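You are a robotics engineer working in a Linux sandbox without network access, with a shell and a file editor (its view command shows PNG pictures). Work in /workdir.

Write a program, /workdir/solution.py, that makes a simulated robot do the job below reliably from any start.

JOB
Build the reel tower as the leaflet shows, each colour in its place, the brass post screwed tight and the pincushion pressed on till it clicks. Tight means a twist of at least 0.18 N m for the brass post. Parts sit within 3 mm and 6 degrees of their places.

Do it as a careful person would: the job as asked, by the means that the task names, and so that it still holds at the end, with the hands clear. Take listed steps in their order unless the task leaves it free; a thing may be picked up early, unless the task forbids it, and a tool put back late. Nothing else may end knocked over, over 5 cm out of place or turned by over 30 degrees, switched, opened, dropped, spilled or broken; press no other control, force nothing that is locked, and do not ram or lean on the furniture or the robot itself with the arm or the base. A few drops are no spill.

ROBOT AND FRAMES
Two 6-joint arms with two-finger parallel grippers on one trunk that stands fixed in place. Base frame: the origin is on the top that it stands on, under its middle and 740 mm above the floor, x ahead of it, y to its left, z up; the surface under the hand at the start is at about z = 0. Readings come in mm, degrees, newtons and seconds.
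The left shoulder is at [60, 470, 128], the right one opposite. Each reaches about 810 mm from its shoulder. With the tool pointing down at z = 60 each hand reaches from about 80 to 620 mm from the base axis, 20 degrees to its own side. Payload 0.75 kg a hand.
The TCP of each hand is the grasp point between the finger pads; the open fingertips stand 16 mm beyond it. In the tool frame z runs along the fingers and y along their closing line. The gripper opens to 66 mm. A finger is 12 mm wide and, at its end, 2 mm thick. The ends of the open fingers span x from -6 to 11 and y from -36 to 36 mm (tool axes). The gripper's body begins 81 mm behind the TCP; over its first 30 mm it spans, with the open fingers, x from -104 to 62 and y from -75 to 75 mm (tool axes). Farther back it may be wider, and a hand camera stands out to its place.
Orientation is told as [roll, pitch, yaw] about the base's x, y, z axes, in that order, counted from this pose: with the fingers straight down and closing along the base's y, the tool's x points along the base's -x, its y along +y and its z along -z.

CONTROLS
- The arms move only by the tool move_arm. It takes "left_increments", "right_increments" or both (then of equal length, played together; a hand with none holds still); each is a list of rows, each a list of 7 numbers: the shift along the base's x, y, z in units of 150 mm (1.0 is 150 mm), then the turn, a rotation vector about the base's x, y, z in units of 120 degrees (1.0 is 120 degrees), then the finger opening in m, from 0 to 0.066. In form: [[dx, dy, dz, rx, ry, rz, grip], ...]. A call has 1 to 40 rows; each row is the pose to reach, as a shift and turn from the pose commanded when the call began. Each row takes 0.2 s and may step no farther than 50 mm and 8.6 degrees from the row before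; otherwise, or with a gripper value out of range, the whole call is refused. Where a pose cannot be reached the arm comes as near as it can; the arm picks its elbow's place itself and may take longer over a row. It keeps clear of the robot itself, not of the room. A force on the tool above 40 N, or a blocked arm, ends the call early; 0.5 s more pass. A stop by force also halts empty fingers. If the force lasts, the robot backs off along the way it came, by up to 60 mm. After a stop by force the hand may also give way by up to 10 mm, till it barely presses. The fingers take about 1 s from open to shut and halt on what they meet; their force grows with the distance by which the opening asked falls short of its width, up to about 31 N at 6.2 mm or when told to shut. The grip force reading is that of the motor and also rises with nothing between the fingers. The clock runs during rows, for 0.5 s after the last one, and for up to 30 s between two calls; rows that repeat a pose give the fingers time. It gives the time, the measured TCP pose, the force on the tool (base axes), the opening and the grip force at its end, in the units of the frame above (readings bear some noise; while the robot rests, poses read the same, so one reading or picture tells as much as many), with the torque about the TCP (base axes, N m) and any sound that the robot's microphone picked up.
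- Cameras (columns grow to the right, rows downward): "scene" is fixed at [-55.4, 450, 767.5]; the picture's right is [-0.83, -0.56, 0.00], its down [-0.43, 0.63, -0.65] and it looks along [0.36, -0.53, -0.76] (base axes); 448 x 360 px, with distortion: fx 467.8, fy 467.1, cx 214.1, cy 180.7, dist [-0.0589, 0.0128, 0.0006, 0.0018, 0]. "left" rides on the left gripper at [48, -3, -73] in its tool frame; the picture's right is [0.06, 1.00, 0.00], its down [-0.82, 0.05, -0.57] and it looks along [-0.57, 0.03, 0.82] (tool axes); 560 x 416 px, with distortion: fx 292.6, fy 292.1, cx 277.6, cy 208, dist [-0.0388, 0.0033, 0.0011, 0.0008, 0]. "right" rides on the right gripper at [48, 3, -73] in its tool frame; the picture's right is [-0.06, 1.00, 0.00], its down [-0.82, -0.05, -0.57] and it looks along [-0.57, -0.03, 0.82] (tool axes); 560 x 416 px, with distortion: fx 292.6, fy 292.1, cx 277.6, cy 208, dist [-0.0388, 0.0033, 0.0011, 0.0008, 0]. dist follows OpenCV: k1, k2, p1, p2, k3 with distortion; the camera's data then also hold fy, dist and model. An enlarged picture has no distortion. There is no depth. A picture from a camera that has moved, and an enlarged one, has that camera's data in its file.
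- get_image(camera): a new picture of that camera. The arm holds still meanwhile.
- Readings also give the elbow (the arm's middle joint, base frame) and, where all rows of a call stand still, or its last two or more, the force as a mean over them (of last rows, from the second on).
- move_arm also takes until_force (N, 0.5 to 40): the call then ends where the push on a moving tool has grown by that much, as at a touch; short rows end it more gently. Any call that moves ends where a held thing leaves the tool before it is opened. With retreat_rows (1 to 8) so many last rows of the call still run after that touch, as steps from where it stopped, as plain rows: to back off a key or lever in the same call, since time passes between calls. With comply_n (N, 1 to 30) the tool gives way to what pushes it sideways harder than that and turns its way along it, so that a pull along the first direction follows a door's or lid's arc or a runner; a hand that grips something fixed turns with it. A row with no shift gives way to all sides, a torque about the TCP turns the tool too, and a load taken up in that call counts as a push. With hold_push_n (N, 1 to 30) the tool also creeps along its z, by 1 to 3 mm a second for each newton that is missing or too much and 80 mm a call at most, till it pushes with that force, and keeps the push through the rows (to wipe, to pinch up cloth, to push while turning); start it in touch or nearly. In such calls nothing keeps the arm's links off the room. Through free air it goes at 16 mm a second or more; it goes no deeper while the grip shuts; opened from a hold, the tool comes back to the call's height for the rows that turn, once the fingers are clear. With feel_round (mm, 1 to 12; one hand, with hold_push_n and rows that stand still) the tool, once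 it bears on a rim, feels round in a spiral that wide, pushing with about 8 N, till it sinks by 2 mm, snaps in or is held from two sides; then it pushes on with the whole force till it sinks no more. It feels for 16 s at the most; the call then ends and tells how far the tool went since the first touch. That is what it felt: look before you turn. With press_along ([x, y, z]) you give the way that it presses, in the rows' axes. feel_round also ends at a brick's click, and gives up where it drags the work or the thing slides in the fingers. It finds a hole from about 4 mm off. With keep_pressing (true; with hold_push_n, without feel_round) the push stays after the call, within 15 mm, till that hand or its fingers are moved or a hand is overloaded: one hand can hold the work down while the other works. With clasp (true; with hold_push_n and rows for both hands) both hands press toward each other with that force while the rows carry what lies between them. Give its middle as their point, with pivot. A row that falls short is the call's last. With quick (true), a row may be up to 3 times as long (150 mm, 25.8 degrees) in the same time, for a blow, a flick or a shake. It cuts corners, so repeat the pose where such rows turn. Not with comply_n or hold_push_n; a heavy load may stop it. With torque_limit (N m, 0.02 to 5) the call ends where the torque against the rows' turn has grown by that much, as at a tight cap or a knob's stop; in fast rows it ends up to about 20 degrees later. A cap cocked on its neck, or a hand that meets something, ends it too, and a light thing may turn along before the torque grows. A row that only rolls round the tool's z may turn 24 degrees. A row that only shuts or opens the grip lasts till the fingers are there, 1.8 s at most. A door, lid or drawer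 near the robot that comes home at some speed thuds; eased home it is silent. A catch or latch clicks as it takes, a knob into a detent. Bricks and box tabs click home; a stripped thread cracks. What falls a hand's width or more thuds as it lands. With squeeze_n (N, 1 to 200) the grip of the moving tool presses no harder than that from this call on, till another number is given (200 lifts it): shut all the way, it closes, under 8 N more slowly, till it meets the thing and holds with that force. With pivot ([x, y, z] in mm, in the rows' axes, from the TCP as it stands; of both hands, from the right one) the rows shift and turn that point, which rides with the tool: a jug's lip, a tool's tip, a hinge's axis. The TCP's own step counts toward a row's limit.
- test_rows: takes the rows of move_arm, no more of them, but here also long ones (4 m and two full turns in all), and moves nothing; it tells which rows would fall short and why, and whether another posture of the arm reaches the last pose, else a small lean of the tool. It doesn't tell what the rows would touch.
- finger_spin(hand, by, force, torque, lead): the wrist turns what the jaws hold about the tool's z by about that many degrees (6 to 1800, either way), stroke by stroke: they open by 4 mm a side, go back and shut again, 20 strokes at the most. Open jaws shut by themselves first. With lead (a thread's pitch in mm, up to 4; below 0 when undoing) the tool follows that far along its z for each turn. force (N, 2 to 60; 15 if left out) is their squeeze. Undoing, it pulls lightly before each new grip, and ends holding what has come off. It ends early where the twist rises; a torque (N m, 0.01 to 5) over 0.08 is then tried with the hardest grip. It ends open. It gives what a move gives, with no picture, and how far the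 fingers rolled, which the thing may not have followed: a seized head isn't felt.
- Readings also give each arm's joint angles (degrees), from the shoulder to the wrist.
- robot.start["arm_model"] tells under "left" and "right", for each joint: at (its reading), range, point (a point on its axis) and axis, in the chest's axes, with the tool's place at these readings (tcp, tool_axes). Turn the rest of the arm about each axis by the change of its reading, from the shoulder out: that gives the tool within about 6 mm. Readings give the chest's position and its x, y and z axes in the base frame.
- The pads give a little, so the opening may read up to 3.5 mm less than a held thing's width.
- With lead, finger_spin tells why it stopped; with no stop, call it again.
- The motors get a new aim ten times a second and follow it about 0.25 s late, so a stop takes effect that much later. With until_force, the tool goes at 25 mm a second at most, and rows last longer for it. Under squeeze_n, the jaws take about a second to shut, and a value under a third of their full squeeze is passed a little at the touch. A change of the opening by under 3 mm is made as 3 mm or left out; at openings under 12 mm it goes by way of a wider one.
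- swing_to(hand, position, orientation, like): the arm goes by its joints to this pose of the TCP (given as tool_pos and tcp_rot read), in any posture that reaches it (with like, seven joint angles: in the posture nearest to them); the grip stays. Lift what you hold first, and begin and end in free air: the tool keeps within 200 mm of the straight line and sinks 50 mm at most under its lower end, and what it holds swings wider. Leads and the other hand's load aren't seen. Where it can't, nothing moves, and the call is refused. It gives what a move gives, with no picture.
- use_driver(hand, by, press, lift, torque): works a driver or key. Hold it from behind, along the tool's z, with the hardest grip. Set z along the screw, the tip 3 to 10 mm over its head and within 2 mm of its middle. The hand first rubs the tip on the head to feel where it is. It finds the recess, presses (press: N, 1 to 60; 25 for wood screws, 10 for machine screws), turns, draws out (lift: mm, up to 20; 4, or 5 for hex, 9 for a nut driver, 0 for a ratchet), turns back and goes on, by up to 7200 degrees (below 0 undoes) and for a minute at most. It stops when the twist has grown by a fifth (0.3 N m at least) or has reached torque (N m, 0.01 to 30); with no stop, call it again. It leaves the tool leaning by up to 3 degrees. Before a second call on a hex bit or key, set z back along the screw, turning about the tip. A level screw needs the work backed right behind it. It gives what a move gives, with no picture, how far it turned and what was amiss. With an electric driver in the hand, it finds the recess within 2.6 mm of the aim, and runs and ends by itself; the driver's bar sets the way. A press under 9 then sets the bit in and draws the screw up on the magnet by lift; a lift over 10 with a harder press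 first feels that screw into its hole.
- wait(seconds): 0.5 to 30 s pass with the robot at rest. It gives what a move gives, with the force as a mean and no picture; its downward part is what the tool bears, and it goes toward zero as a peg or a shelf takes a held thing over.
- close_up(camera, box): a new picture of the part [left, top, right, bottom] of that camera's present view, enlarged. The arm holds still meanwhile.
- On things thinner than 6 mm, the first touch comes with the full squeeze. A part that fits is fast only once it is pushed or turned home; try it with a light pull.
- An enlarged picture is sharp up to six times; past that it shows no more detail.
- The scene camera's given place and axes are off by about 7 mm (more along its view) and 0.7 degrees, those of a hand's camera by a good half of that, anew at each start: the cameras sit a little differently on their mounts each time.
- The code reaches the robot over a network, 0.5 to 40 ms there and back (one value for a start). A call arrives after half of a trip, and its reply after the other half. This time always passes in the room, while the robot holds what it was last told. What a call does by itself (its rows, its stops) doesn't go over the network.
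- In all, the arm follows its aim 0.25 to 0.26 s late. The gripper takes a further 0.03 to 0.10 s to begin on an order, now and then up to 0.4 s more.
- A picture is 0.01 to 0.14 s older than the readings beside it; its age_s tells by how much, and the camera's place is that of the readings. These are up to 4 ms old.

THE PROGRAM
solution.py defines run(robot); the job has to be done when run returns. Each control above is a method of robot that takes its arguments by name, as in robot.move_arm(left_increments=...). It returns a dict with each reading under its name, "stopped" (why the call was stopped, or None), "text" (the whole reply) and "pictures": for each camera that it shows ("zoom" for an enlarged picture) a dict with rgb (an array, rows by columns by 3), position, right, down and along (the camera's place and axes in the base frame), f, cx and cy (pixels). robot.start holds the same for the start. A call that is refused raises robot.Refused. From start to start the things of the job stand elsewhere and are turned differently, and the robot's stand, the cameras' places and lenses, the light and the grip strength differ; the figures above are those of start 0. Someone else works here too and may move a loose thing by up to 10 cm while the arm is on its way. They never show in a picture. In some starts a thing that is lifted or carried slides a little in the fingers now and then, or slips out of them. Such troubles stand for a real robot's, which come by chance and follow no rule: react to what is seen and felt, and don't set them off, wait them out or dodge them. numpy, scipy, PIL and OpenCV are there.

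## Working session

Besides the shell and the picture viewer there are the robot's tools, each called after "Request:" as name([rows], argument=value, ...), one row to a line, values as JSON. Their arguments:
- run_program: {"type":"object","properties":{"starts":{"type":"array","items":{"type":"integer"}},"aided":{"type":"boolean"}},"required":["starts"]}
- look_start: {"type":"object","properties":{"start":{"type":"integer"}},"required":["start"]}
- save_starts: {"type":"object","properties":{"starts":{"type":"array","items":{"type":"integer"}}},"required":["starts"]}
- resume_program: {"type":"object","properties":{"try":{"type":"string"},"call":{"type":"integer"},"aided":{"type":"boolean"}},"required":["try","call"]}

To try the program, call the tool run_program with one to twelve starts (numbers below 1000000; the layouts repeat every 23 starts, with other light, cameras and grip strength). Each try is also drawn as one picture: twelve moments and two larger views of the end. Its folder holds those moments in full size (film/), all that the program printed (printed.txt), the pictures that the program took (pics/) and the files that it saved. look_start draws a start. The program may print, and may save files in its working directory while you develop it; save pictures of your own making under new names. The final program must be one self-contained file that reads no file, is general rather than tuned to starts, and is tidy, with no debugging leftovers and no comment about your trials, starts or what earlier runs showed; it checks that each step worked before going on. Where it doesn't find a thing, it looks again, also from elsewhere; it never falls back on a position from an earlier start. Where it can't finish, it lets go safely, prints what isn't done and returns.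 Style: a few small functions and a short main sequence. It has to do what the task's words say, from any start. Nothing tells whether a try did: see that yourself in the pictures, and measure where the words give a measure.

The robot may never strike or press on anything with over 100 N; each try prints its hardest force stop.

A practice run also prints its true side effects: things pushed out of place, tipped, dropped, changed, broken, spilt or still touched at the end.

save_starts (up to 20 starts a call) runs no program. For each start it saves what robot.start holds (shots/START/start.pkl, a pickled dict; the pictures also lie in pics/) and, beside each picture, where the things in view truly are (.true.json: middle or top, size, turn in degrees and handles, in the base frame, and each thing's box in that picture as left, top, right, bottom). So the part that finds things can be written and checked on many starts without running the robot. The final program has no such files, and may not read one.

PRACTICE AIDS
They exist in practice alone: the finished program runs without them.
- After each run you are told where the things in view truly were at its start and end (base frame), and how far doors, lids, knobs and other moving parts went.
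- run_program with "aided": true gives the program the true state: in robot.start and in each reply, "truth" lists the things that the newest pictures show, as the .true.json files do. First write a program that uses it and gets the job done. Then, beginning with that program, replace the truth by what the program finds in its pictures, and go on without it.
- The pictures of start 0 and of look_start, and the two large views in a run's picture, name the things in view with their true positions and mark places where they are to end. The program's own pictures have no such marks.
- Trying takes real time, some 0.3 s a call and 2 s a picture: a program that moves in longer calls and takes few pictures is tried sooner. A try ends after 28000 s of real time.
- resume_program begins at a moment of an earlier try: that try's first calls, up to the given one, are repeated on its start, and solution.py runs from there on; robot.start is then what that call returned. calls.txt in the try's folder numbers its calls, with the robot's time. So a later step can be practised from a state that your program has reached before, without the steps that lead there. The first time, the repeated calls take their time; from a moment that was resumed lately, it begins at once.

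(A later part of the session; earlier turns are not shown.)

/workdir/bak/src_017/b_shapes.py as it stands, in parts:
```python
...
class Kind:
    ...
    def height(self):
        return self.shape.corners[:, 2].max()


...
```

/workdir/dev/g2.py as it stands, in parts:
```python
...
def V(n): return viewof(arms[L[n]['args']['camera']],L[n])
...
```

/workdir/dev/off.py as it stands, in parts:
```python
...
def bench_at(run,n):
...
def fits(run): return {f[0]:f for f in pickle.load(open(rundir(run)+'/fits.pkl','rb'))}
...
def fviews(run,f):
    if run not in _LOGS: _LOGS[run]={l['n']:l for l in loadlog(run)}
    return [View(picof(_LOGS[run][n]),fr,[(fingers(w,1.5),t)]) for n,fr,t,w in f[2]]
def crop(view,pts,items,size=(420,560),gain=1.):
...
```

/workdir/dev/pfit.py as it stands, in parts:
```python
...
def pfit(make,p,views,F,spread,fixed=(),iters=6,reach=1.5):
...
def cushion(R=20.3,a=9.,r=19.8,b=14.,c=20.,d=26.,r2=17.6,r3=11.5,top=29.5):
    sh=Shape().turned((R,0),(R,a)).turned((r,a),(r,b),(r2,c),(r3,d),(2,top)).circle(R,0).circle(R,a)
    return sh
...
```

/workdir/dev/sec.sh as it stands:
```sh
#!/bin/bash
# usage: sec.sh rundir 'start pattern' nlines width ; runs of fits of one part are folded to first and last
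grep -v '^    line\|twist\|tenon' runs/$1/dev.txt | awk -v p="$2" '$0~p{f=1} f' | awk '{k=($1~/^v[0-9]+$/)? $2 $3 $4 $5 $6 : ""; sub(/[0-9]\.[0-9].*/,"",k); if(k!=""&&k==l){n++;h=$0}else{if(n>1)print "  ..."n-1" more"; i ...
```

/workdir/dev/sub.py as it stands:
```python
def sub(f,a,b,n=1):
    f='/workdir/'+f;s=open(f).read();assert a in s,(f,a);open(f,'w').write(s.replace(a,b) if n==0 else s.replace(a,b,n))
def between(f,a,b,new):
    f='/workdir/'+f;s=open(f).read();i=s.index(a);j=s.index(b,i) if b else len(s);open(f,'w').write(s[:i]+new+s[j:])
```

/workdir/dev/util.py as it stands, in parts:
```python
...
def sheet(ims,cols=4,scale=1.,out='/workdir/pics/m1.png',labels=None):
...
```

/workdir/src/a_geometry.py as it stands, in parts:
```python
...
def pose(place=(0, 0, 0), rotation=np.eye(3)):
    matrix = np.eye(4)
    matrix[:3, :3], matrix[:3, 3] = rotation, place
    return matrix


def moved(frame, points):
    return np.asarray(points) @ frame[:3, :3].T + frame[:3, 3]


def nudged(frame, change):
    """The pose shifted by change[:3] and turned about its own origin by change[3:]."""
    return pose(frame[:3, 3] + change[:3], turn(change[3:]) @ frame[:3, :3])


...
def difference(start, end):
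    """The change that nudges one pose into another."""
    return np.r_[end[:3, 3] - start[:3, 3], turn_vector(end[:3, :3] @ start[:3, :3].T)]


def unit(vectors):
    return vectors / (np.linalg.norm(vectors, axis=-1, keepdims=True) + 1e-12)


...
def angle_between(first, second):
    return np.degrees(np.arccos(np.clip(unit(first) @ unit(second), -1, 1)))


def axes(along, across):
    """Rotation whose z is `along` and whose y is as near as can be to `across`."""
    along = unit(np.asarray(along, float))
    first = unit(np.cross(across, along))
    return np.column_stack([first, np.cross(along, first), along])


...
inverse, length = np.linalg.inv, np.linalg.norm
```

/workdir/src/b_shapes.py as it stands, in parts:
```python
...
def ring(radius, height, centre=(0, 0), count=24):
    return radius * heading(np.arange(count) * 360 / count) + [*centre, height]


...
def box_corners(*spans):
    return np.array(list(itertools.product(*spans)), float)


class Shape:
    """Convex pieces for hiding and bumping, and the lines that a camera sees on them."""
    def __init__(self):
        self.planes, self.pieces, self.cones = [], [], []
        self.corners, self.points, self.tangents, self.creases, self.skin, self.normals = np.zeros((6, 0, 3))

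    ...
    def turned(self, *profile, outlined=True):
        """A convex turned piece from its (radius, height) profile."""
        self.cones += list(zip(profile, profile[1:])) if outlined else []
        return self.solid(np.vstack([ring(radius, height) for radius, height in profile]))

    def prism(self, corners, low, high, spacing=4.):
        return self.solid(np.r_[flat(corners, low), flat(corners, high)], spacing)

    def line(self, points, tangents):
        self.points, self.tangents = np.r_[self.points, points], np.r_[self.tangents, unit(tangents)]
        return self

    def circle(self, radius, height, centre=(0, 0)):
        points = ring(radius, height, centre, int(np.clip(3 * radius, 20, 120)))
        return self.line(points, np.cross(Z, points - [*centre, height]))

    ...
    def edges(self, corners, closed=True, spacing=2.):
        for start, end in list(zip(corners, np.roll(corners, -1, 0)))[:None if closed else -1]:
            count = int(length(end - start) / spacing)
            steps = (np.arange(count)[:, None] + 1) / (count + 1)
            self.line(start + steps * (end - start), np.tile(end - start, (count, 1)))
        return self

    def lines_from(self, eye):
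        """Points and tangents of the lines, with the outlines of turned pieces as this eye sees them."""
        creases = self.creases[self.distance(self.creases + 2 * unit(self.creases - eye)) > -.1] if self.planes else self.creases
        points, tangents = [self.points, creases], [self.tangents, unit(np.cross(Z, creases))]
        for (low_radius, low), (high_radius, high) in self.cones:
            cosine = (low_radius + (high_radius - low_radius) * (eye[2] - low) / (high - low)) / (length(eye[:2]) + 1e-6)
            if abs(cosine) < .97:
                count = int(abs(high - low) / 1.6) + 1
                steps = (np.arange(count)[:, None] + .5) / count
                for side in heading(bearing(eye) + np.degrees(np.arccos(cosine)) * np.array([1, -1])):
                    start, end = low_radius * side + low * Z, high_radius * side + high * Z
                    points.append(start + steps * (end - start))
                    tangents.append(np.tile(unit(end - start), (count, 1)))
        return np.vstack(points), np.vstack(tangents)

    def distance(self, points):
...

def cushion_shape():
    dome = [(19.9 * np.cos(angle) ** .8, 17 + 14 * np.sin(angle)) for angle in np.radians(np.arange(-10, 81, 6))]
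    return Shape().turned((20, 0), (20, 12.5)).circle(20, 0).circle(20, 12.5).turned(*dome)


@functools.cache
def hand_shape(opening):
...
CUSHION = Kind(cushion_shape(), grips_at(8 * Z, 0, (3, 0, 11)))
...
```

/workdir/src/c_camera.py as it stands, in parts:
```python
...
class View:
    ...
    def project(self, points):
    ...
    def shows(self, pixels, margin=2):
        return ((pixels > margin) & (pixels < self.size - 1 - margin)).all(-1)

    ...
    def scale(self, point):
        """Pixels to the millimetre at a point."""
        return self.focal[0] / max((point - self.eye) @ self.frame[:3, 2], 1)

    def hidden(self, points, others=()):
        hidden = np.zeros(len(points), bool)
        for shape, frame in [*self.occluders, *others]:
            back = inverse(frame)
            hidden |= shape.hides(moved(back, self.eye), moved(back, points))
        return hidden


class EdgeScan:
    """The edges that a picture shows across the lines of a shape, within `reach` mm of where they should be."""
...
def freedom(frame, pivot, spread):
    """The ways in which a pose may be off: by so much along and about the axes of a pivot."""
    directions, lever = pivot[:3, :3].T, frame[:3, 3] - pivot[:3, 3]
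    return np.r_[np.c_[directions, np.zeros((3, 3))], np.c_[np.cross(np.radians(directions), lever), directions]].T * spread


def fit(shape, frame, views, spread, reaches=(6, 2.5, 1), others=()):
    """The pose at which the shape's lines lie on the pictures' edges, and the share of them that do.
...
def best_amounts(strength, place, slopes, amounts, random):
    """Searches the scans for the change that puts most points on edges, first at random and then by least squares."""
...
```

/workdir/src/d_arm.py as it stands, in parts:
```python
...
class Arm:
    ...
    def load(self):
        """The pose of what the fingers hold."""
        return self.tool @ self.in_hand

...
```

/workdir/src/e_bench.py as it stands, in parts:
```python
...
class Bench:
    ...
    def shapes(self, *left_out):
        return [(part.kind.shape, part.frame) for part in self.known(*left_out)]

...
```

```bash
cd /workdir; dev/sec.sh 022_start15 '== pincushion' 40 120; cat dev/t3.py | head -50
```

```text
== pincushion try 0 # 788 t 968.8 cpu 89
 v211,v212 inspect pincushion 0.35 [2.9 -5.2 -2.1 -1.3 -2.8 -0.1]
 plan pincushion 4.5 right 0 [0. -9. 143. -1. 44. 1.] [61. 23. 65. -4. 92. -117.] at [291. -467. 25.] [-0.05 -0.04 1. ]
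 v213 pincushion 0.67 [-0.3 -0.1 -2.3 -0.7 -0.6 -0.2]
 gripped # 797 F [2.0 -0.1 6.6] w 39.5 31.4 
 v214 foot 1.00 [-1. 1.7 -0.2 0.1 0. 0. ]
 v215 pincushion 0.51 [0.7 0.7 1.8 -1.1 -3.4 0.3]
 ...2 more
 v218 pincushion 0.85 [1.3 -1.1 0.2 -0.6 4. -0.5]
 v219 brass post 0.79 [-0.7 -0.7 -0.2 0.3 -0.7 0 ]
 v220 foot 1.00 [-0.2 0.1 -0.2 0. 0. 0 ]
 v221 pincushion 0.81 [-0.1 -0.1 0.8 -0.6 0.5 0 ]
 v222 brass post 0.82 [0.2 -0.1 -0.4 -0.1 0.7 0. ]
 push 0 sunk -1.6 off [0.7 0.5 1.6] # 808 F [-2.5 -5.5 8.6] w 39.5 31.6 
 push 7 sunk -1.6 off [0.5 0.2 1.6] # 809 F [-1.9 -4.9 4.4] w 39.5 31.6 
 v 223
 v224 foot 1.00 [0.1 0. 0 0. 0 0. ]
 v225 pincushion 0.81 [-0.1 0. -0.1 -0.2 0.3 0. ]
 v226 brass post 0.84 [0.1 -0.2 -0.4 -0.1 -0.2 0. ]
 push 0 sunk -1.8 off [0.7 0.3 1.8] # 818 F [-2.0 -2.1 7.5] w 39.5 30.8 
 push 7 sunk -1.8 off [0.7 0.1 1.8] # 819 F [-2.3 -4.7 5.6] w 39.5 31.8 
 v 227
 v228 foot 1.00 [0.3 -0.2 0. 0 0 0. ]
 v229 pincushion 0.81 [0 0. 0.5 -0.4 0.1 0. ]
 v230 brass post 0.86 [0. -0.1 -0.2 -0.1 0.2 0. ]
 push 0 sunk -2.4 off [1.7 1.5 2.4] # 826 F [-1.8 -4.7 9.8] w 39.5 30.8 
 push 7 sunk -2.4 off [1.5 2. 2.4] # 827 F [-1.4 -2.2 6.0] w 39.2 31.0 
 v 231
 v232 foot 1.00 [-0.2 0.1 -0.2 0. 0. 0 ]
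 v233 pincushion 0.77 [-0.1 -0.1 0. -0.4 0.2 -0.1]
 v234 brass post 0.89 [0.1 0.1 -0.1 0.2 -0.2 0 ]
 push 0 sunk -2.5 off [0.9 0.9 2.5] # 837 F [-2.8 -5.4 8.5] w 39.2 30.8 
 push 7 sunk -2.5 off [0.8 0.5 2.5] # 838 F [-1.1 -2.7 5.5] w 39.2 30.5 
 v 235
 v236 foot 1.00 [0.1 0.1 0. 0. 0 0. ]
 v237 pincushion 0.85 [0 0 0 -0.1 -0.1 0 ]
 v238 brass post 0.88 [0.2 -0.1 -0.2 0 0.1 0. ]
 push 0 sunk -2.5 off [1.3 3. 2.5] # 845 F [-2.6 -5.2 8.3] w 39.2 30.8 
 push 7 sunk -2.6 off [1.1 2.9 2.6] # 846 F [-2.3 -5.3 2.8] w 39.2 31.3 
 v 239
import sys,time; sys.path.insert(0,'dev')
from off import *
import off
def load_bench(s):
    d=f'runs/019_start{s}';log=pickle.load(open(d+'/log.pkl','rb'));B=Bench(fake(log,d));steps=leaflet_steps(B);B.surveyed=True
    _,F,E=pickle.load(open(d+'/survey.pkl','rb'));B.right.errors,B.left.errors=E
    W=dict(pickle.load(open(d+'/found.pkl','rb')));M={'peg rack':'rack','brass post':'post','pincushion':'cushion'}
    for p in B.parts:
        p.frame=W.get(M.get(p.name,p.name.split()[0]))
        if p.frame is not None: p.frame=shifted(p.frame,2*Z)
    for peg,hole in zip([p for p in B.parts if p.kind is PEG],sorted(moved(B.rack.frame,RACK_HOLES),key=lambda h:length(h-B.foot.middle))): peg.frame=pose(hole)
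    return B,steps
def desc(p): return f'{p.cost:.0f}'+('' if p.arm is None else f'{p.arm.side[0]}{round(angle_between(p.grip[:3,2],-Z)*np.sign(.01-p.grip[2,0]))}'+'E'*int(abs(p.grip[2,1])>.5))
def dry(B,seat):
    part=seat.part;line=f' {part.name[:3] if part.kind is not PEG else ""}{"_" if part.lying else ""}'
    for k in range(4):
        p=choose_plan(B,seat);line+=desc(p)
        if p.seat is None or p.seat is seat: break
        part.frame=p.goal;line+=f'@{"_"*int(part.lying)}{part.middle[:2].round().astype(int)}>'
    part.frame=seat.frame
    return line
if __name__=='__main__':
  for s in map(int,sys.argv[1:]):
    B,steps=load_bench(s);t0=time.time();line=f'{s}:'
    for seats in steps: line+=' |'+''.join(dry(B,seat) for seat in seats)
    print(line,round(time.time()-t0),flush=True)
```

```bash
cd /workdir; python3 -c "
import sys;sys.path.insert(0,'dev')
from util import *
sheet([f'runs/022_start{s}/v{n:03d}.jpg' for s,n in [(10,190),(10,191),(10,199),(10,201),(10,219),(10,220),(15,213),(15,221),(15,222),(15,223),(15,237),(15,239)]],4,.85)"
```

```text
(no output)
```

View /workdir/pics/m1.png

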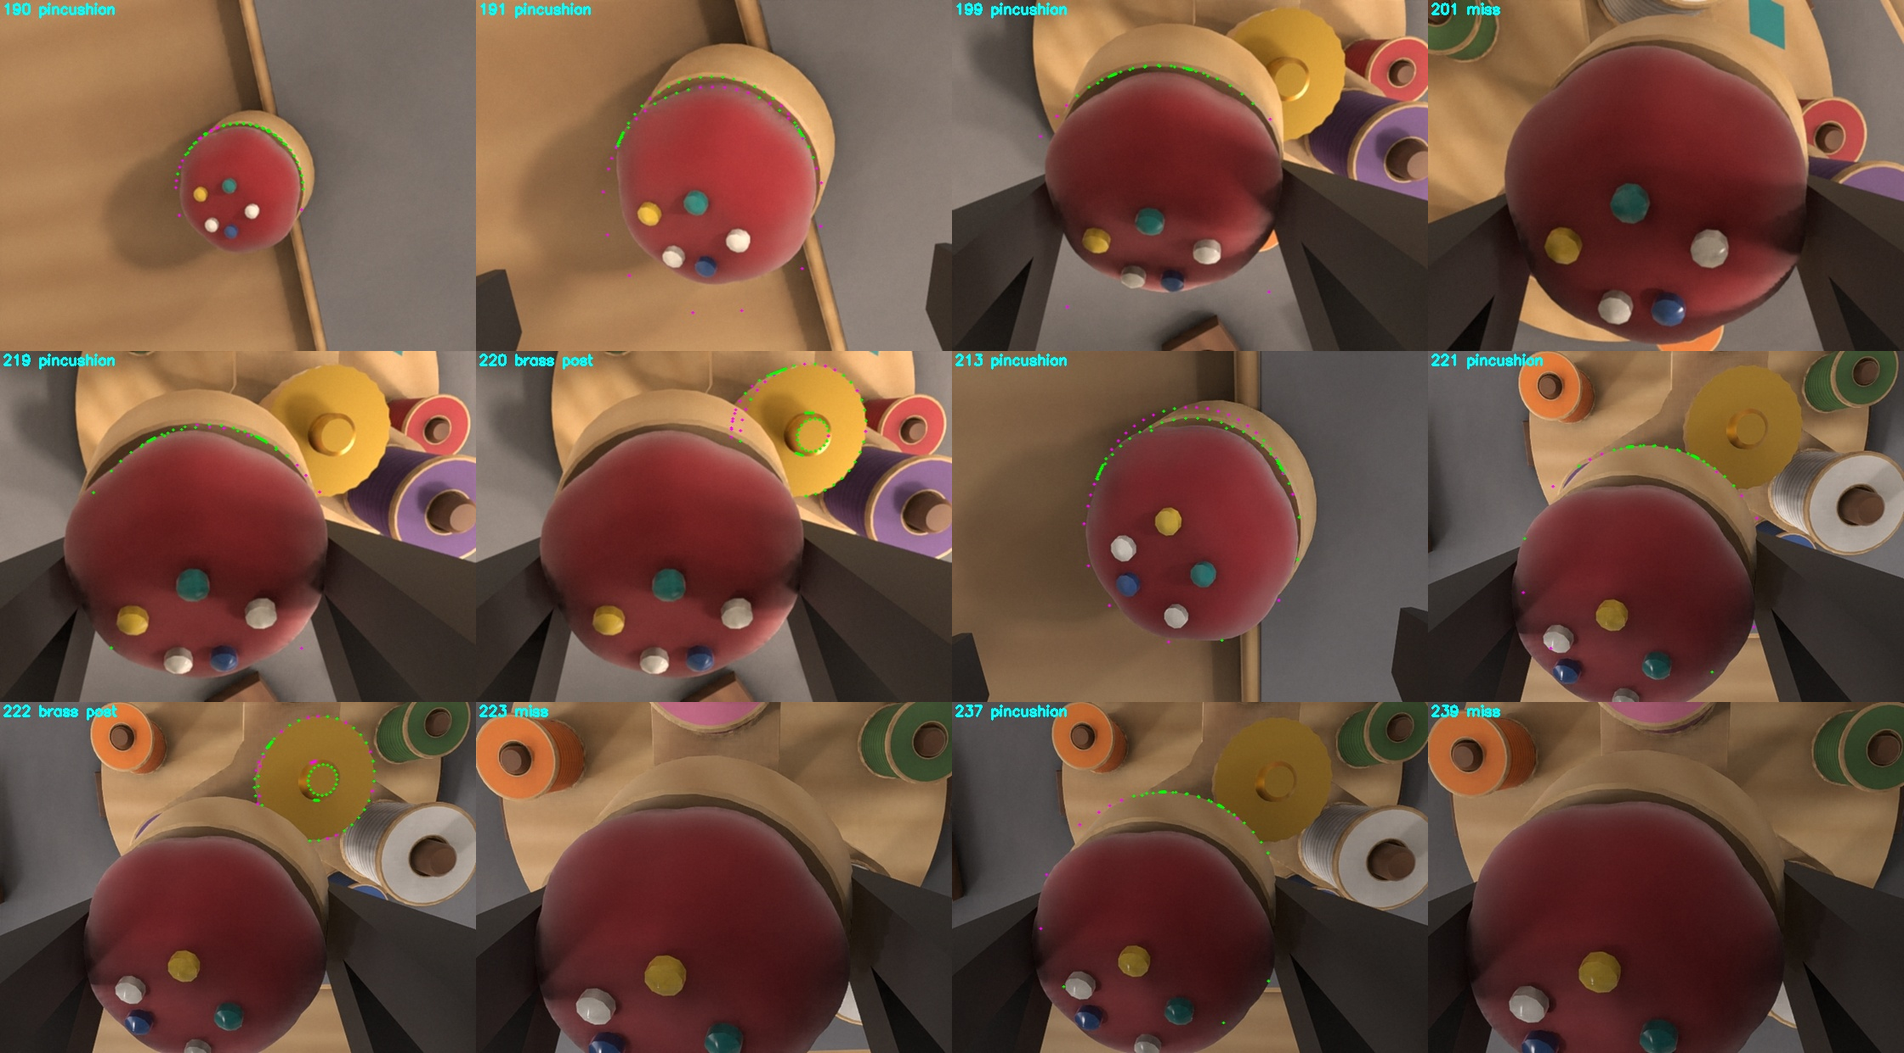

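```bash
cd /workdir; grep -h "pincushion" runs/022_*/dev.txt | grep "plan" | sed -E 's/ +/ /g' | awk '{print $3,$4,$5}' | sort | uniq -c | sort -rn | head -5; python3 - <<'E'
import json,glob
for s in range(0,23):
    f=glob.glob(f'shots/{s}/pics/*scene.true.json')
    if f:
        t=json.load(open(f[0]))
        t=t if isinstance(t,list) else t.get('things',t)
        for x in t:
            if 'cushion' in x['name'] and s%4==0: print(s,x)
E
cat dev/g2.py | head -30; cat dev/pfit.py | head -40
```

```text
      5 pincushion 6.0 right
      2 pincushion 3.4 right
      1 pincushion 6.1 right
      1 pincushion 5.1 right
      1 pincushion 4.7 right
exec(open('dev/off.py').read())
log=loadlog('009');R=fake(log,rundir('009'));arms={s:Arm(R,s) for s in('left','right')};L={l['n']:l for l in log}
E=pickle.load(open('dev/err009.pkl','rb'))
for s in arms: arms[s].errors=E[s]
def V(n): return viewof(arms[L[n]['args']['camera']],L[n])
def side(n,O,A,ur,vr,s):
    v=V(n);O=np.array(O,float);U=unit(np.cross(v.eye-O,A));return plane(v,O,-U,np.array(A,float),ur,vr,s)
exec(open('dev/g2.py').read())
def pfit(make,p,views,F,spread,fixed=(),iters=6,reach=1.5):
    p=dict(p);names=[k for k in p if k not in fixed];p0=dict(p)
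    Fs=[fit(make(**p),F,[v],spread,(10,4,1.5))[0] for v in views]
    for it in range(iters):
        sh=make(**p);A=[];b=[]
        pert=[make(**{**p,k:p[k]+1e-3}) for k in names]
        for i,v in enumerate(views):
            T=Fs[i];sc=EdgeScan(v,sh,T,reach)
            eye=moved(inverse(T),v.eye);P=moved(T,sh.lines_from(eye)[0]);seen=v.shows(v.project(P))&~v.hidden(P,[(sh,T)])
            w=sc.strength*np.exp(-.5*(sc.place*sc.step/sc.scale/(.6 if it<2 else .3))**2);c=w.argmax(1);r=np.arange(len(c))
            J=np.zeros((len(c),len(names)+6*len(views)))
            for k,s2 in enumerate(pert):
                Q=s2.lines_from(eye)[0]
                if len(Q)==len(P): J[:,k]=((v.project(moved(T,Q)[seen])-sc.pixels)*sc.across).sum(1)/1e-3/sc.step
            J[:,len(names)+6*i:len(names)+6*i+6]=sc.slopes
            ww=np.sqrt(w[r,c])*sc.step/sc.scale/.15
            A.append(J*ww[:,None]);b.append(sc.place[r,c]*ww)
            Pr=np.zeros((6,J.shape[1]));Pr[:,len(names)+6*i:len(names)+6*i+6]=np.diag(1/np.array(spread));A.append(Pr);b.append(-difference(F,T)/np.array(spread))
        A.append(np.eye(len(names),J.shape[1]));b.append(np.array([p0[k]-p[k] for k in names]))
        x=np.linalg.lstsq(np.vstack(A),np.concatenate(b),rcond=None)[0]
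        for k,n in enumerate(names): p[n]+=x[k]
        Fs=[nudged(T,x[len(names)+6*i:len(names)+6*i+6]) for i,T in enumerate(Fs)]
    print({k:round(float(v),2) for k,v in p.items()})
    for T in Fs: print('  ',T[:3,3],difference(F,T))
    sh=make(**p)
    return [draw(v,[(sh,T)]) for v,T in zip(views,Fs)]
def column(R=15.,r=12.5,a=12.2,b=20.,c=24.1,d=76.,e=80.1,f=88.,g=101.5,s=5.8,k=9.5,rs=3.,top=115):
    sh=Shape().turned((R,a),(R,b),(r,c)).turned((r,c),(r,d)).turned((r,d),(R,e),(R,f)).turned((rs,g),(rs,top-1.2),(2,top))
    for x,z in[(R,a),(R,b),(r,c),(R,e),(R,f),(2,top)]: sh.circle(x,z)
    t=triangle(s,k)
    sh.prism(t,0,a).prism(t,f,g).edges(flat(t,f)).edges(flat(t,g-.3)).edges(flat(t,.3))
    for q in t: sh.edges(np.array([[*q,f],[*q,g]]),False).edges(np.array([[*q,0],[*q,a]]),False)
    return sh
def post(r=11.,w=7.,R=13.,s=4.,a=16.1,b=20.,c=30.1,d=34.,e=52.1,top=60,h=3.):
    sh=Shape().turned((r,0),(r,a),(w,b)).turned((w,b),(w,c)).turned((w,c),(r,d)).turned((R,d),(R,e)).turned((s,e),(s,top-1),(s-1,top))
    for x,z in[(r,0),(r,a),(w,b),(w,c),(R,d),(R,e),(s-1,top),(h,0)]: sh.circle(x,z)
    return sh
def reel(R=13.,r=12.2,f=2.8,o=11.8,i=5.6,b=4.5,H=22):
    sh=Shape().turned((r,f-H),(r,H-f))
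```

```bash
cd /workdir; grep -h "cushion" runs/022_start5/printed.txt runs/017*/printed.txt | head -5; ls shots | head -3; ls shots/0 shots/0/pics; python3 - <<'E'
import sys;sys.path.insert(0,'dev')
from off import *
ims=[]
for s in (5,11,13,14,20,10,15):
    run=f'022_start{s}';F=fits(run)
    fs=[f for f in F.values() if f[1]=='pincushion']
    f=fs[-1];v=fviews(run,f)[-1]
    print(s,f[0],round(f[5],2),angle_between(v.eye-f[4][:3,3],f[4][:3,2]).round(),length(v.eye-f[4][:3,3]).round())
    ims.append(crop(v,moved(f[4],box_corners((-20,20),(-20,20),(0,36))),[],(470,470),.8))
sheet(ims,4)
E
```

```text
Trying again: the pincushion does not click.
Trying again: the pincushion does not click.
Trying again: the pincushion does not click.
0
1
10
shots/0:
pics
start.pkl

shots/0/pics:
000_left.json
000_left.png
000_left.true.json
000_right.json
000_right.png
000_right.true.json
000_scene.json
000_scene.png
000_scene.true.json
5 184 0.88 19.0 146.0
11 296 0.92 26.0 139.0
13 186 0.84 19.0 141.0
14 191 0.9 19.0 149.0
20 253 0.87 22.0 137.0
10 233 0.9 18.0 134.0
15 299 0.89 29.0 136.0
```

View /workdir/pics/m1.png

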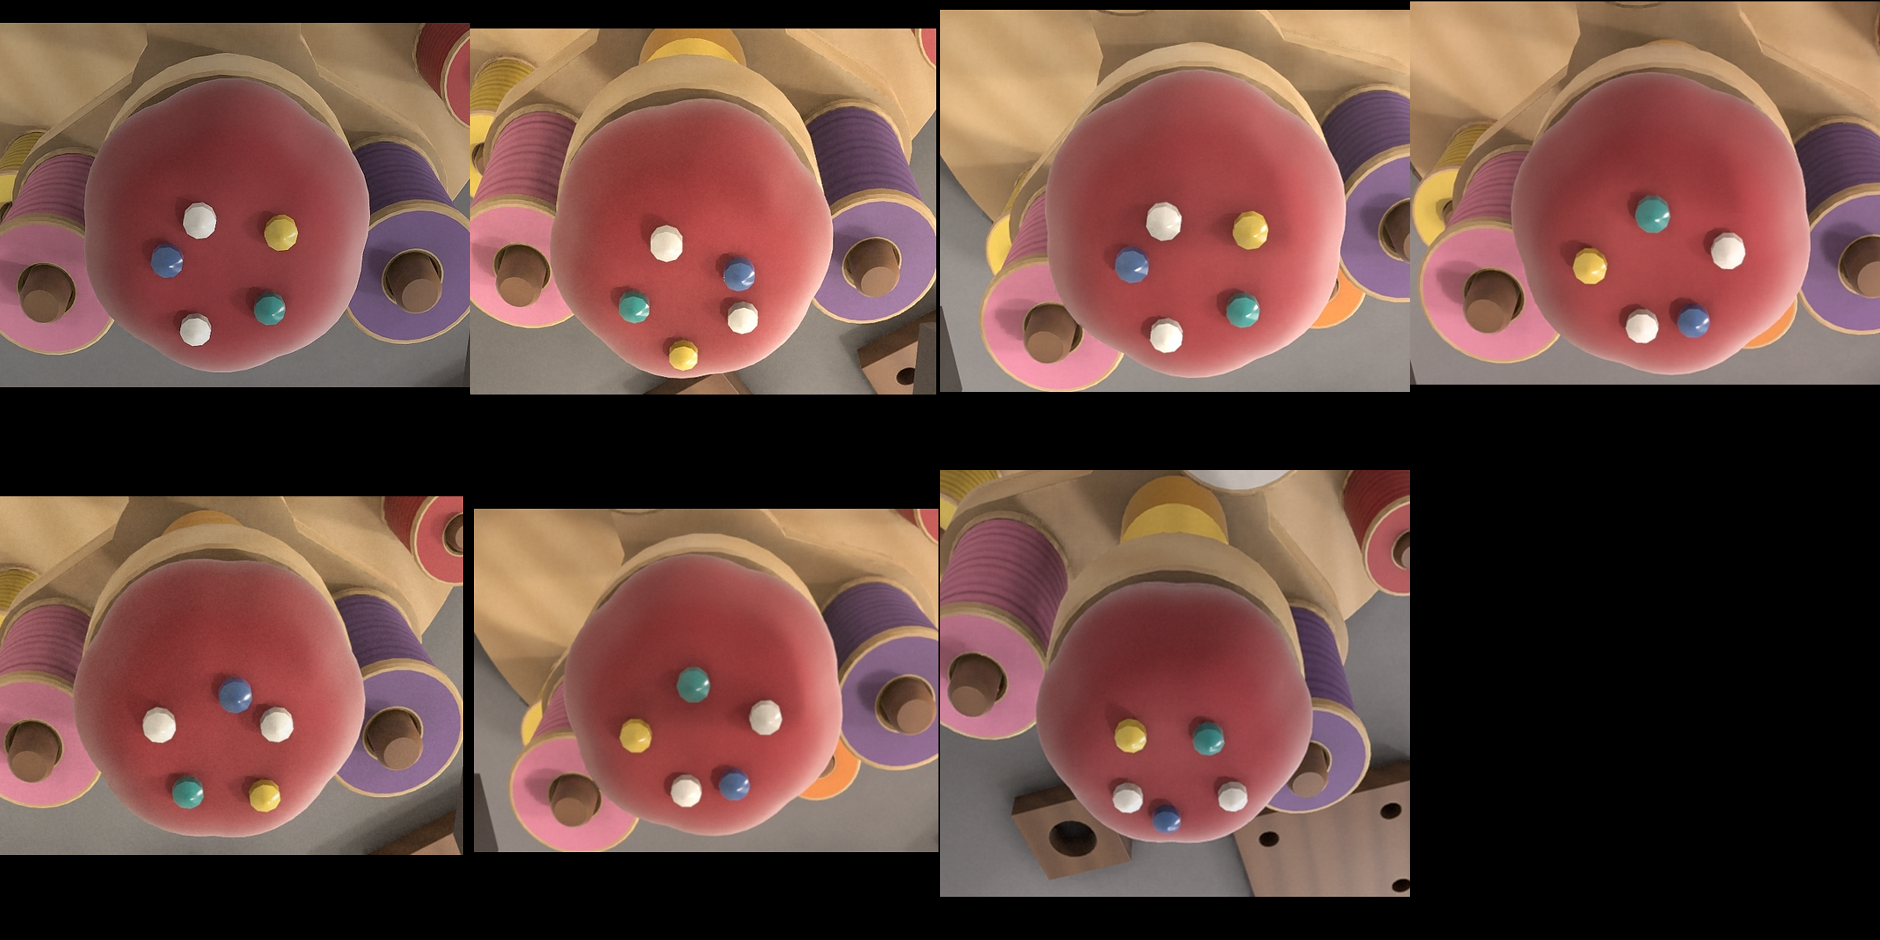

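```bash
cd /workdir; python3 - <<'E'
import json,glob
for s in range(0,12):
  for f in glob.glob(f'shots/{s}/pics/*.true.json'):
    t=json.load(open(f))
    for x in (t if isinstance(t,list) else t['things']):
        if 'cushion' in json.dumps(x) and 'scene' in f: print(s,x)
E
ls runs/022_start5 | grep -v '^v\|^ck'
```

```text
calls.txt
dev.txt
film
film.png
fits.pkl
follows.pkl
log.pkl
pics
printed.txt
solution.py
```

```bash
cd /workdir; grep -n -i "cush" dev/*.py | cut -c1-220 | head; head -c 600 shots/0/pics/000_scene.true.json; python3 - <<'E'
import sys;sys.path.insert(0,'dev')
from util import *
log=pickle.load(open('runs/019_start2/log.pkl','rb'))
for l in log:
    for x in l['res'].get('truth',[]):
        if 'cush' in x['name']: print(x);sys.exit()
E
```

```text
dev/exp6.py:8:    part=W['cushion'];seat=Seat(post,pose(52*Z),8)
dev/exp6.py:9:    c,grip,goal=B.best_grip(a,part,seat.frame,CUSHION.grips);out(c,grip)
dev/geo.py:36:    shot(a,[307,-411,25],170,180,45,32,'cushion');shot(a,[307,-411,25],180,-150,80,32,'cushion')
dev/pfit.py:54:def cushion(R=20.3,a=9.,r=19.8,b=14.,c=20.,d=26.,r2=17.6,r3=11.5,top=29.5):
dev/plan0.py:5:steps=[(n,F@pose(FOOT_HOLES[h]-14*Z)) for h,n in pegs.items()]+[(n,F@pose(FOOT_HOLES[h])) for h,n in enumerate(['yellow','orange','red','blue','green'])]+[('column',F@pose(-13*Z)),('tier',F@pose(75*Z)),('p
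dev/t2.py:12:    P=[Part('rack',RACK,'walnut'),Part('block',BLOCK,'walnut'),Part('cushion',CUSHION,'velvet'),Part('post',POST,'brass')]+[Part(c,REEL,c) for c in 'red orange yellow green blue purple pink white'.split()]+[
dev/t3.py:7:    W=dict(pickle.load(open(d+'/found.pkl','rb')));M={'peg rack':'rack','brass post':'post','pincushion':'cushion'}
{"time_s": 0.0, "things": [{"name": "reel peg", "centre": [255.0, 200.0, 40.0], "size": [8.0, 8.0, 62.0], "yaw": -90.0, "tilt": 0, "foot_top_z": [9.0, 71.0], "box": [145, 270, 153, 287]}, {"name": "silk reel", "centre": [428.0, -194.0, 31.0], "size": [26.0, 26.0, 44.0], "yaw": -130.0, "tilt": 0, "foot_top_z": [9.0, 53.0], "box": [194, 108, 206, 129]}, {"name": "reel peg", "centre": [255.0, 152.0, 40.0], "size": [8.0, 8.0, 62.0], "yaw": -90.0, "tilt": 0, "foot_top_z": [9.0, 71.0], "box": [163, 250, 170, 268]}, {"name": "silk reel", "centre": [136.0, -147.0, 13.0], "size": [26.0, 26.0, 44.0], "y
```

```bash
cd /workdir; python3 - <<'E'
import sys;sys.path.insert(0,'dev')
from sub import *
sub('src/b_shapes.py','self.planes, self.pieces, self.cones = [], [], []','self.planes, self.pieces, self.cones, self.domes = [], [], [], []')
sub('src/b_shapes.py','''    def prism(self''','''    def dome(self, radius, rise, height):
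        """A squashed ball whose middle is at this height."""
        self.domes.append((height * Z, np.array([radius, radius, rise])))
        return self.turned(*[(radius * np.cos(angle), height + rise * np.sin(angle)) for angle in np.arange(-.5, 1.5, .2)], outlined=False)

    def prism(self''')
sub('src/b_shapes.py','''        return np.vstack(points), np.vstack(tangents)
''','''        for middle, radii in self.domes:
            sight = (eye - middle) / radii
            rim = moved(pose(sight / (sight @ sight), axes(sight, X + Y)), ring(np.sqrt(1 - 1 / (sight @ sight)), 0, count=48))
            points.append(middle + rim * radii)
            tangents.append(unit(np.cross(sight, rim) * radii))
        return np.vstack(points), np.vstack(tangents)
''')
between('src/b_shapes.py','def cushion_shape','@functools.cache','''def cushion_shape():
    return Shape().turned((20, 0), (20, 12.5)).circle(20, 0).circle(20, 12.5).dome(19.6, 13, 18)


''')
E
grep -h -A0 -i "cushion" shots/*/pics/*.true.json | python3 -c "
import sys,re
t=sys.stdin.read()
print(re.findall(r'\{\"name\": \"[^\"]*cushion[^}]*\}',t)[:3])"
cat > /tmp/a.py <<'E'
exec(open('dev/pfit.py').read())
ims=[]
for l in log:
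    if l['name'] in('close_up',):
        v=V(l['n']);p=np.array([307,-411,25.]);px=v.project(p)
        if v.shows(px,100) and v.scale(p)>4:
            print(l['n'],angle_between(v.eye-p,Z).round(),v.scale(p).round(1))
            T,s=fit(CUSHION.shape,pose([307,-411,9]),[v],[4,4,3,1,1,0],(10,4,1.5));print(T[:3,3],s)
            ims.append(crop(v,moved(T,box_corners((-21,21),(-21,21),(0,36))),[(CUSHION.shape,T)],(600,600),.8))
sheet(ims,3)
E
python3 /tmp/a.py
```

```text
[]
88 37.0 7.2
[ 305.69 -410.69    7.97] 0.7043478260869566
95 9.0 6.2
[ 304.61 -410.94   10.81] 0.8508771929824561
```

View /workdir/pics/m1.png

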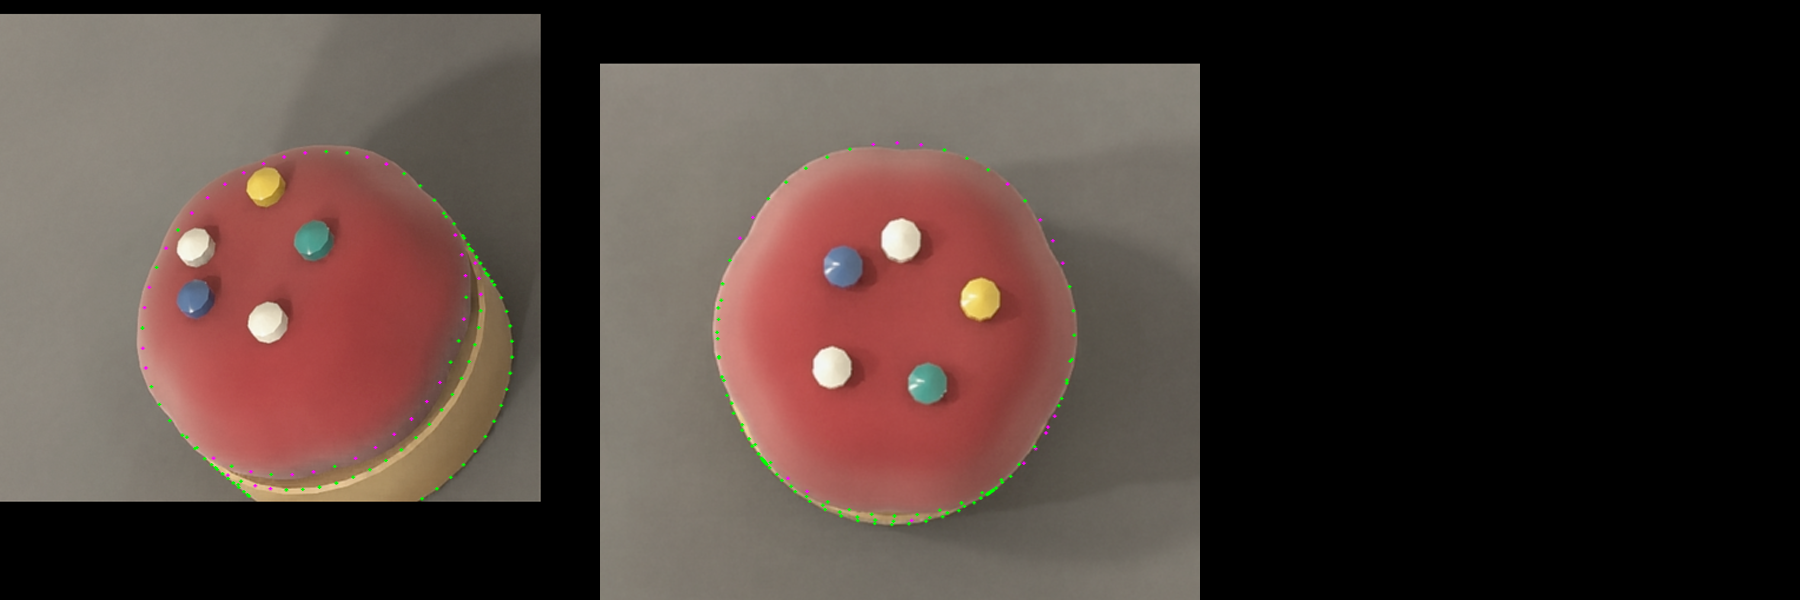

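```bash
cd /workdir; cat > /tmp/a.py <<'E'
exec(open('dev/pfit.py').read())
def mk(R=20.,a=11.8,r=19.3,b=12.5,D=19.6,c=13.5,h=18.):
    return Shape().turned((R,0),(R,a),(r,b)).circle(R,0).circle(R,a).circle(r,b).dome(D,c,h)
views=[V(88)];Fs=[pose([305.7,-410.7,8])]
for s in (5,11,13,14,20,10,15):
    run=f'022_start{s}';F=fits(run)
    fs=[f for f in F.values() if f[1]=='pincushion']
    for f in ([fs[-1]] if s in (10,15) else [fs[0],fs[-1]]):
        views.append(fviews(run,f)[-1]);Fs.append(f[4] if f is fs[0] else f[3])
def pfit2(make,p,views,F0,spread,fixed=(),iters=7,reach=1.5):
    p=dict(p);names=[k for k in p if k not in fixed];p0=dict(p)
    Fs=[max((fit(make(**p),nudged(F,np.r_[d,0,0,0]),[v],spread,(6,3,1.5)) for d in np.r_[[0*X],3*np.eye(3),-3*np.eye(3)]),key=lambda r:r[1])[0] for v,F in zip(views,F0)]
    for it in range(iters):
        sh=make(**p);A=[];b=[]
        pert=[make(**{**p,k:p[k]+1e-3}) for k in names]
        for i,v in enumerate(views):
            T=Fs[i];sc=EdgeScan(v,sh,T,reach)
            eye=moved(inverse(T),v.eye);P=moved(T,sh.lines_from(eye)[0]);seen=v.shows(v.project(P))&~v.hidden(P,[(sh,T)])
            w=sc.strength*np.exp(-.5*(sc.place*sc.step/sc.scale/(.8 if it<2 else .5))**2);c=w.argmax(1);r=np.arange(len(c))
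            J=np.zeros((len(c),len(names)+6*len(views)))
            for k,s2 in enumerate(pert):
                Q=s2.lines_from(eye)[0]
                if len(Q)==len(P): J[:,k]=((v.project(moved(T,Q)[seen])-sc.pixels)*sc.across).sum(1)/1e-3/sc.step
            J[:,len(names)+6*i:len(names)+6*i+6]=sc.slopes
            ww=np.sqrt(w[r,c])*sc.step/sc.scale/.3
            A.append(J*ww[:,None]);b.append(sc.place[r,c]*ww)
            Pr=np.zeros((6,J.shape[1]));Pr[:,len(names)+6*i:len(names)+6*i+6]=np.diag(1/np.array(spread));A.append(Pr);b.append(-difference(F0[i],T)/np.array(spread))
        A.append(np.eye(len(names),J.shape[1]));b.append(np.array([p0[k]-p[k] for k in names]))
        x=np.linalg.lstsq(np.vstack(A),np.concatenate(b),rcond=None)[0]
        for k,n in enumerate(names): p[n]+=x[k]
        Fs=[nudged(T,x[len(names)+6*i:len(names)+6*i+6]) for i,T in enumerate(Fs)]
    print({k:round(float(v),2) for k,v in p.items()})
    for T,F in zip(Fs,F0): print('  ',difference(F,T))
    sh=make(**p)
    return [crop(v,moved(T,box_corners((-19,19),(-19,19),(0,30))),[(sh,T)],(470,470),.8) for v,T in zip(views,Fs)]
ims=pfit2(mk,dict(R=20.,a=11.8,r=19.3,b=12.5,D=19.6,c=13.5,h=18.),views,Fs,[3,3,2,1.5,1.5,.1],fixed=('R',))
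sheet(ims[:8],4)
E
python3 /tmp/a.py
```

```text
{'R': 20.0, 'a': 12.08, 'r': 19.52, 'b': 12.52, 'D': 20.07, 'c': 14.7, 'h': 17.96}
   [ 0.24 -0.1  -0.26 -0.29 -2.27 -0.  ]
   [ 0.17  0.07 -0.73  0.73 -2.01 -0.  ]
   [ 0.37  0.28  0.98  0.73 -0.09 -0.  ]
   [ 0.12  0.06  0.18  1.14 -1.73 -0.  ]
   [-0.36 -0.22  0.58 -0.62 -0.11  0.  ]
   [ 0.26 -0.01 -1.52  0.1  -1.85  0.  ]
   [ 0.42  0.16  1.18  0.9  -0.13  0.  ]
   [ 0.01  0.01 -0.06  0.42  0.14  0.  ]
   [-0.25  1.94  0.71  0.29 -0.29 -0.  ]
   [ 0.02 -0.01 -0.06  0.05 -0.02  0.  ]
   [-0.01 -0.01  0.79  0.35  0.04  0.  ]
   [ 0.09  0.09  1.    1.08 -0.05 -0.  ]
   [-0.33  0.21 -0.23 -1.95 -0.02  0.  ]
```

View /workdir/pics/m1.png

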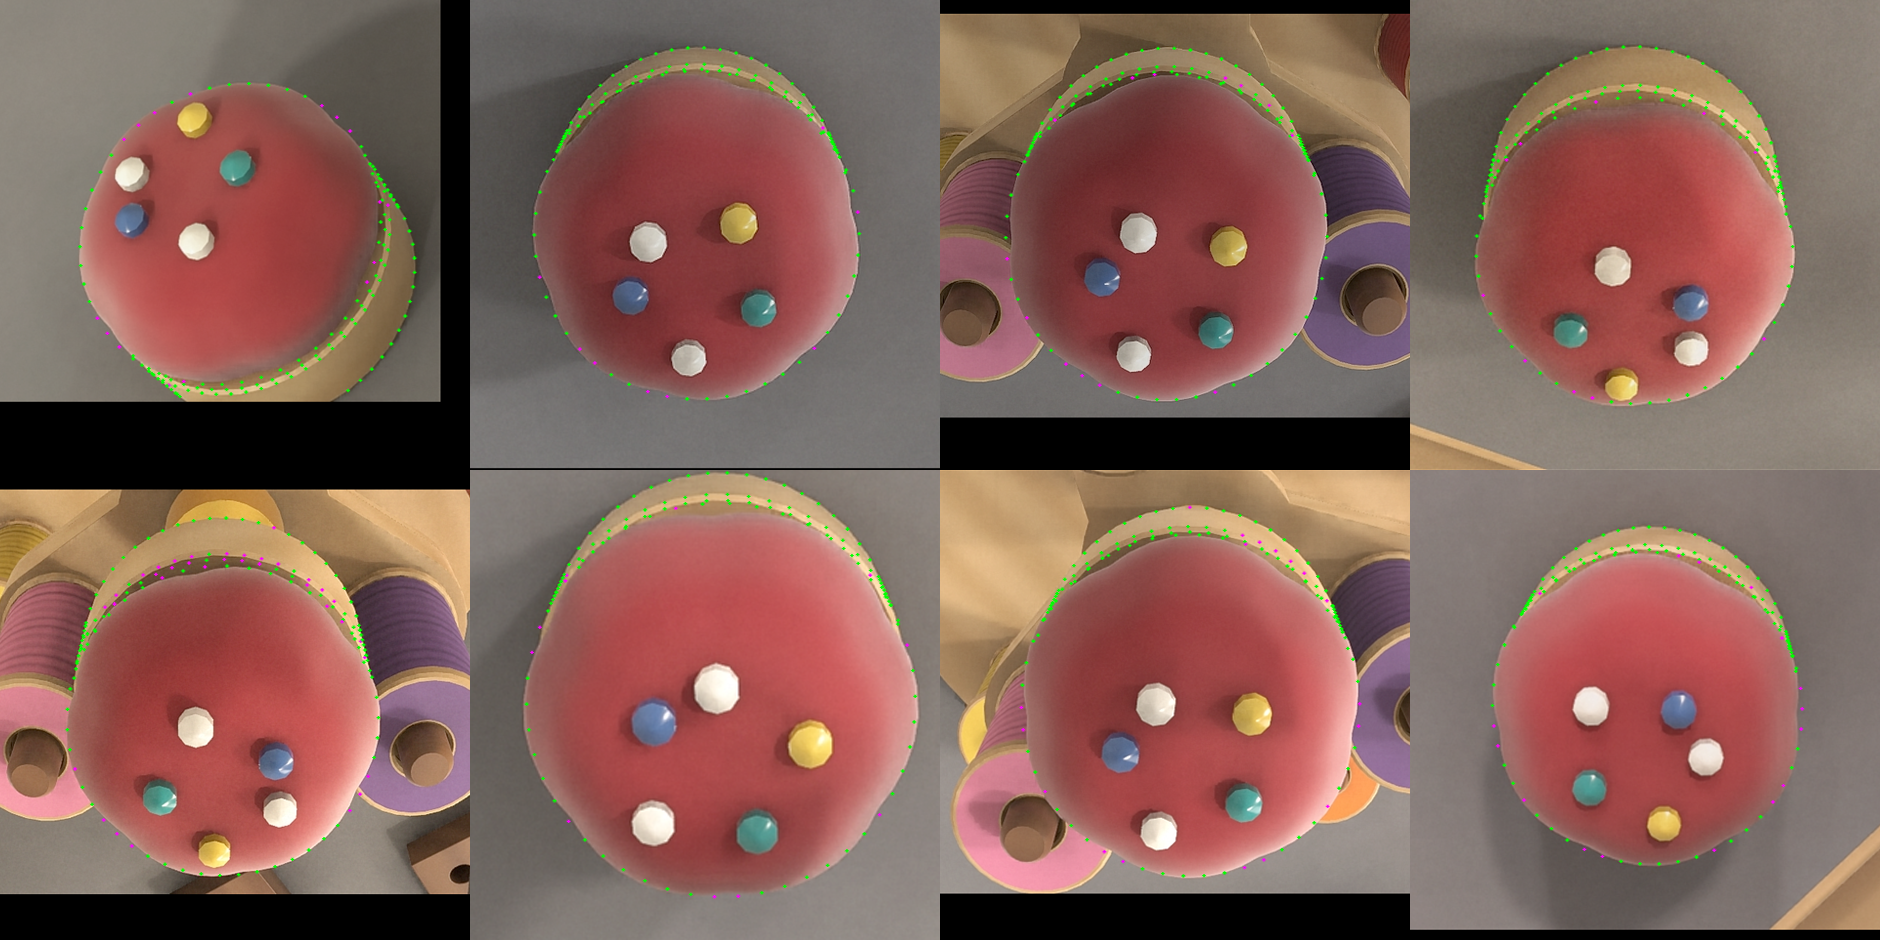

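```bash
cd /workdir; python3 - <<'E'
import sys;sys.path.insert(0,'dev')
from sub import *
between('src/b_shapes.py','def cushion_shape','@functools.cache','''def cushion_shape():
    return Shape().turned((20, 0), (20, 12), (19.5, 12.5)).circle(20, 0).circle(19.55, 12.5).dome(19.9, 14.3, 18)


''')
between('src/c_camera.py','def fit(','def best_amounts','''def fit(shape, frame, views, spread, reaches, others=(), jump=np.zeros(6)):
    """The pose near `frame` at which the shape's lines lie on the pictures' edges.

    `spread` holds the likely error of `frame`: six numbers, or a matrix whose columns are the ways it may be off.
    The search begins `jump` times these away.
    """
    ways = np.diag(spread) if np.ndim(spread) == 1 else np.asarray(spread)
    amounts, random = jump, np.random.default_rng(0)
    for reach in reaches:
        scans = [EdgeScan(view, shape, nudged(frame, ways @ amounts), reach, others) for view in views]
        strength, place, slopes = (np.vstack([getattr(scan, name) for scan in scans]) for name in ("strength", "place", "slopes"))
        if len(strength) >= 10:
            amounts = best_amounts(strength, place, slopes @ ways, amounts, random)
    return nudged(frame, ways @ amounts)


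def likeliest(shape, frames, views, others=(), enough=.88):
    """The pose whose lines the pictures bear out best, and the share of them that they do; stops at one with enough."""
    results = []
    for frame in frames:
        scans = [EdgeScan(view, shape, frame, 1, others) for view in views]
        near = np.concatenate([(scan.strength * (abs(scan.place) * scan.step < max(.25 * scan.scale, .8))).max(1) for scan in scans])
        support = np.mean(near > .25) if len(near) >= 10 else 0.
        results.append(((support - .35) * len(near) * (1 if results else 1.08), frame, support))
        if support > enough:
            break
    return max(results, key=lambda result: result[0])[1:]


''')
E
cat > dev/b1.py <<'E'
"""benchmark: grasp fits of run 022 with multi-start"""
import sys,time,re;sys.path.insert(0,'dev')
from off import *
J=[np.zeros(6)]+[s*1.3*e for e in np.eye(6)[:3] for s in (1,-1)]
kinds=sys.argv[1]
tot=[]
for d in sorted(glob.glob('runs/022_*')):
    run=d.split('/')[1];F=fits(run);L=open(d+'/dev.txt').read().split('\n');n=0;line=run[4:]+':'
    for i,l in enumerate(L):
        if l.startswith('=='): n=int(l.split('#')[1].split()[0])
        if l.startswith('  plan'):
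            m=[x for x in L[i+1:i+3] if re.match(r'   v\d+ ',x)]
            if not m or 'inf' in l: continue
            f=F[int(m[0].split()[0][1:])]
            if not re.search(kinds,f[1]): continue
            B,_=bench_at(run,n);part=[p for p in B.parts if p.name==f[1]][0];V=fviews(run,f);sh=part.kind.shape;o=B.shapes(part)
            t=time.time();ways=freedom(f[3],pose(moved(f[3],part.kind.middle)),[4,4,2.5,1.5,1.5,3])
            T,s=likeliest(sh,(fit(sh,f[3],V,ways,(8,3,1.2),o,j) for j in J),V,o)
            dd=difference(f[4],T);tot.append((f[5],s,time.time()-t))
            if length(dd[:3])>1.5 or s<.7: line+=f' v{f[0]} {f[1][:3]} {f[5]:.2f}>{s:.2f} {difference(f[3],T)[:3].round()}'
    print(line.replace('  ',' ').replace('. ',' '),flush=True)
tot=np.array(tot);print(tot.mean(0),np.percentile(tot[:,:2],[0,5,25,50],axis=0).T)
E
OMP_NUM_THREADS=1 python3 dev/b1.py peg
```

```text
start1:
start10: v72 peg 0.43>0.85 [ 1 -6 2.]
start11: v24 peg 0.62>0.91 [-1 -5 2.] v180 peg 0.70>0.70 [ 1 -1 1.]
start12: v55 peg 0.48>0.84 [ 0 -6 0.]
start13: v56 peg 0.63>0.93 [ 2 -4 3.] v143 peg 0.65>0.85 [ 2 -2 3.]
start14: v47 peg 0.87>0.98 [ 1 5 -4.] v54 peg 0.99>0.95 [ 0 1 -1.]
start15:
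start20: v42 peg 0.89>0.98 [ 1 3 -1.] v60 peg 0.49>0.77 [ 2 -5 2.] v73 peg 0.60>0.60 [ 1 -0 1.] v191 peg 0.60>0.88 [ 2 -3 2.]
start3: v72 peg 0.45>0.85 [ 1 -5 3.] v85 peg 0.44>0.76 [ 0 -1 -9.] v94 peg 0.58>0.59 [ 2 -1 -0.] v211 peg 0.44>0.60 [ 2 -3 3.] v278 peg 0.51>0.51 [ 1 -4 -0.]
start4: v151 peg 0.58>0.84 [ 3 -4 2.] v261 peg 0.94>1.00 [ 1 4 -2.]
start5:
start8: v54 peg 0.41>0.77 [ 1 -5 1.] v312 peg 0.33>0.33 [2 1 1.]
[0.89 0.92 0.06] [[0.33 0.47 0.87 0.96]
 [0.33 0.72 0.89 0.96]]
```

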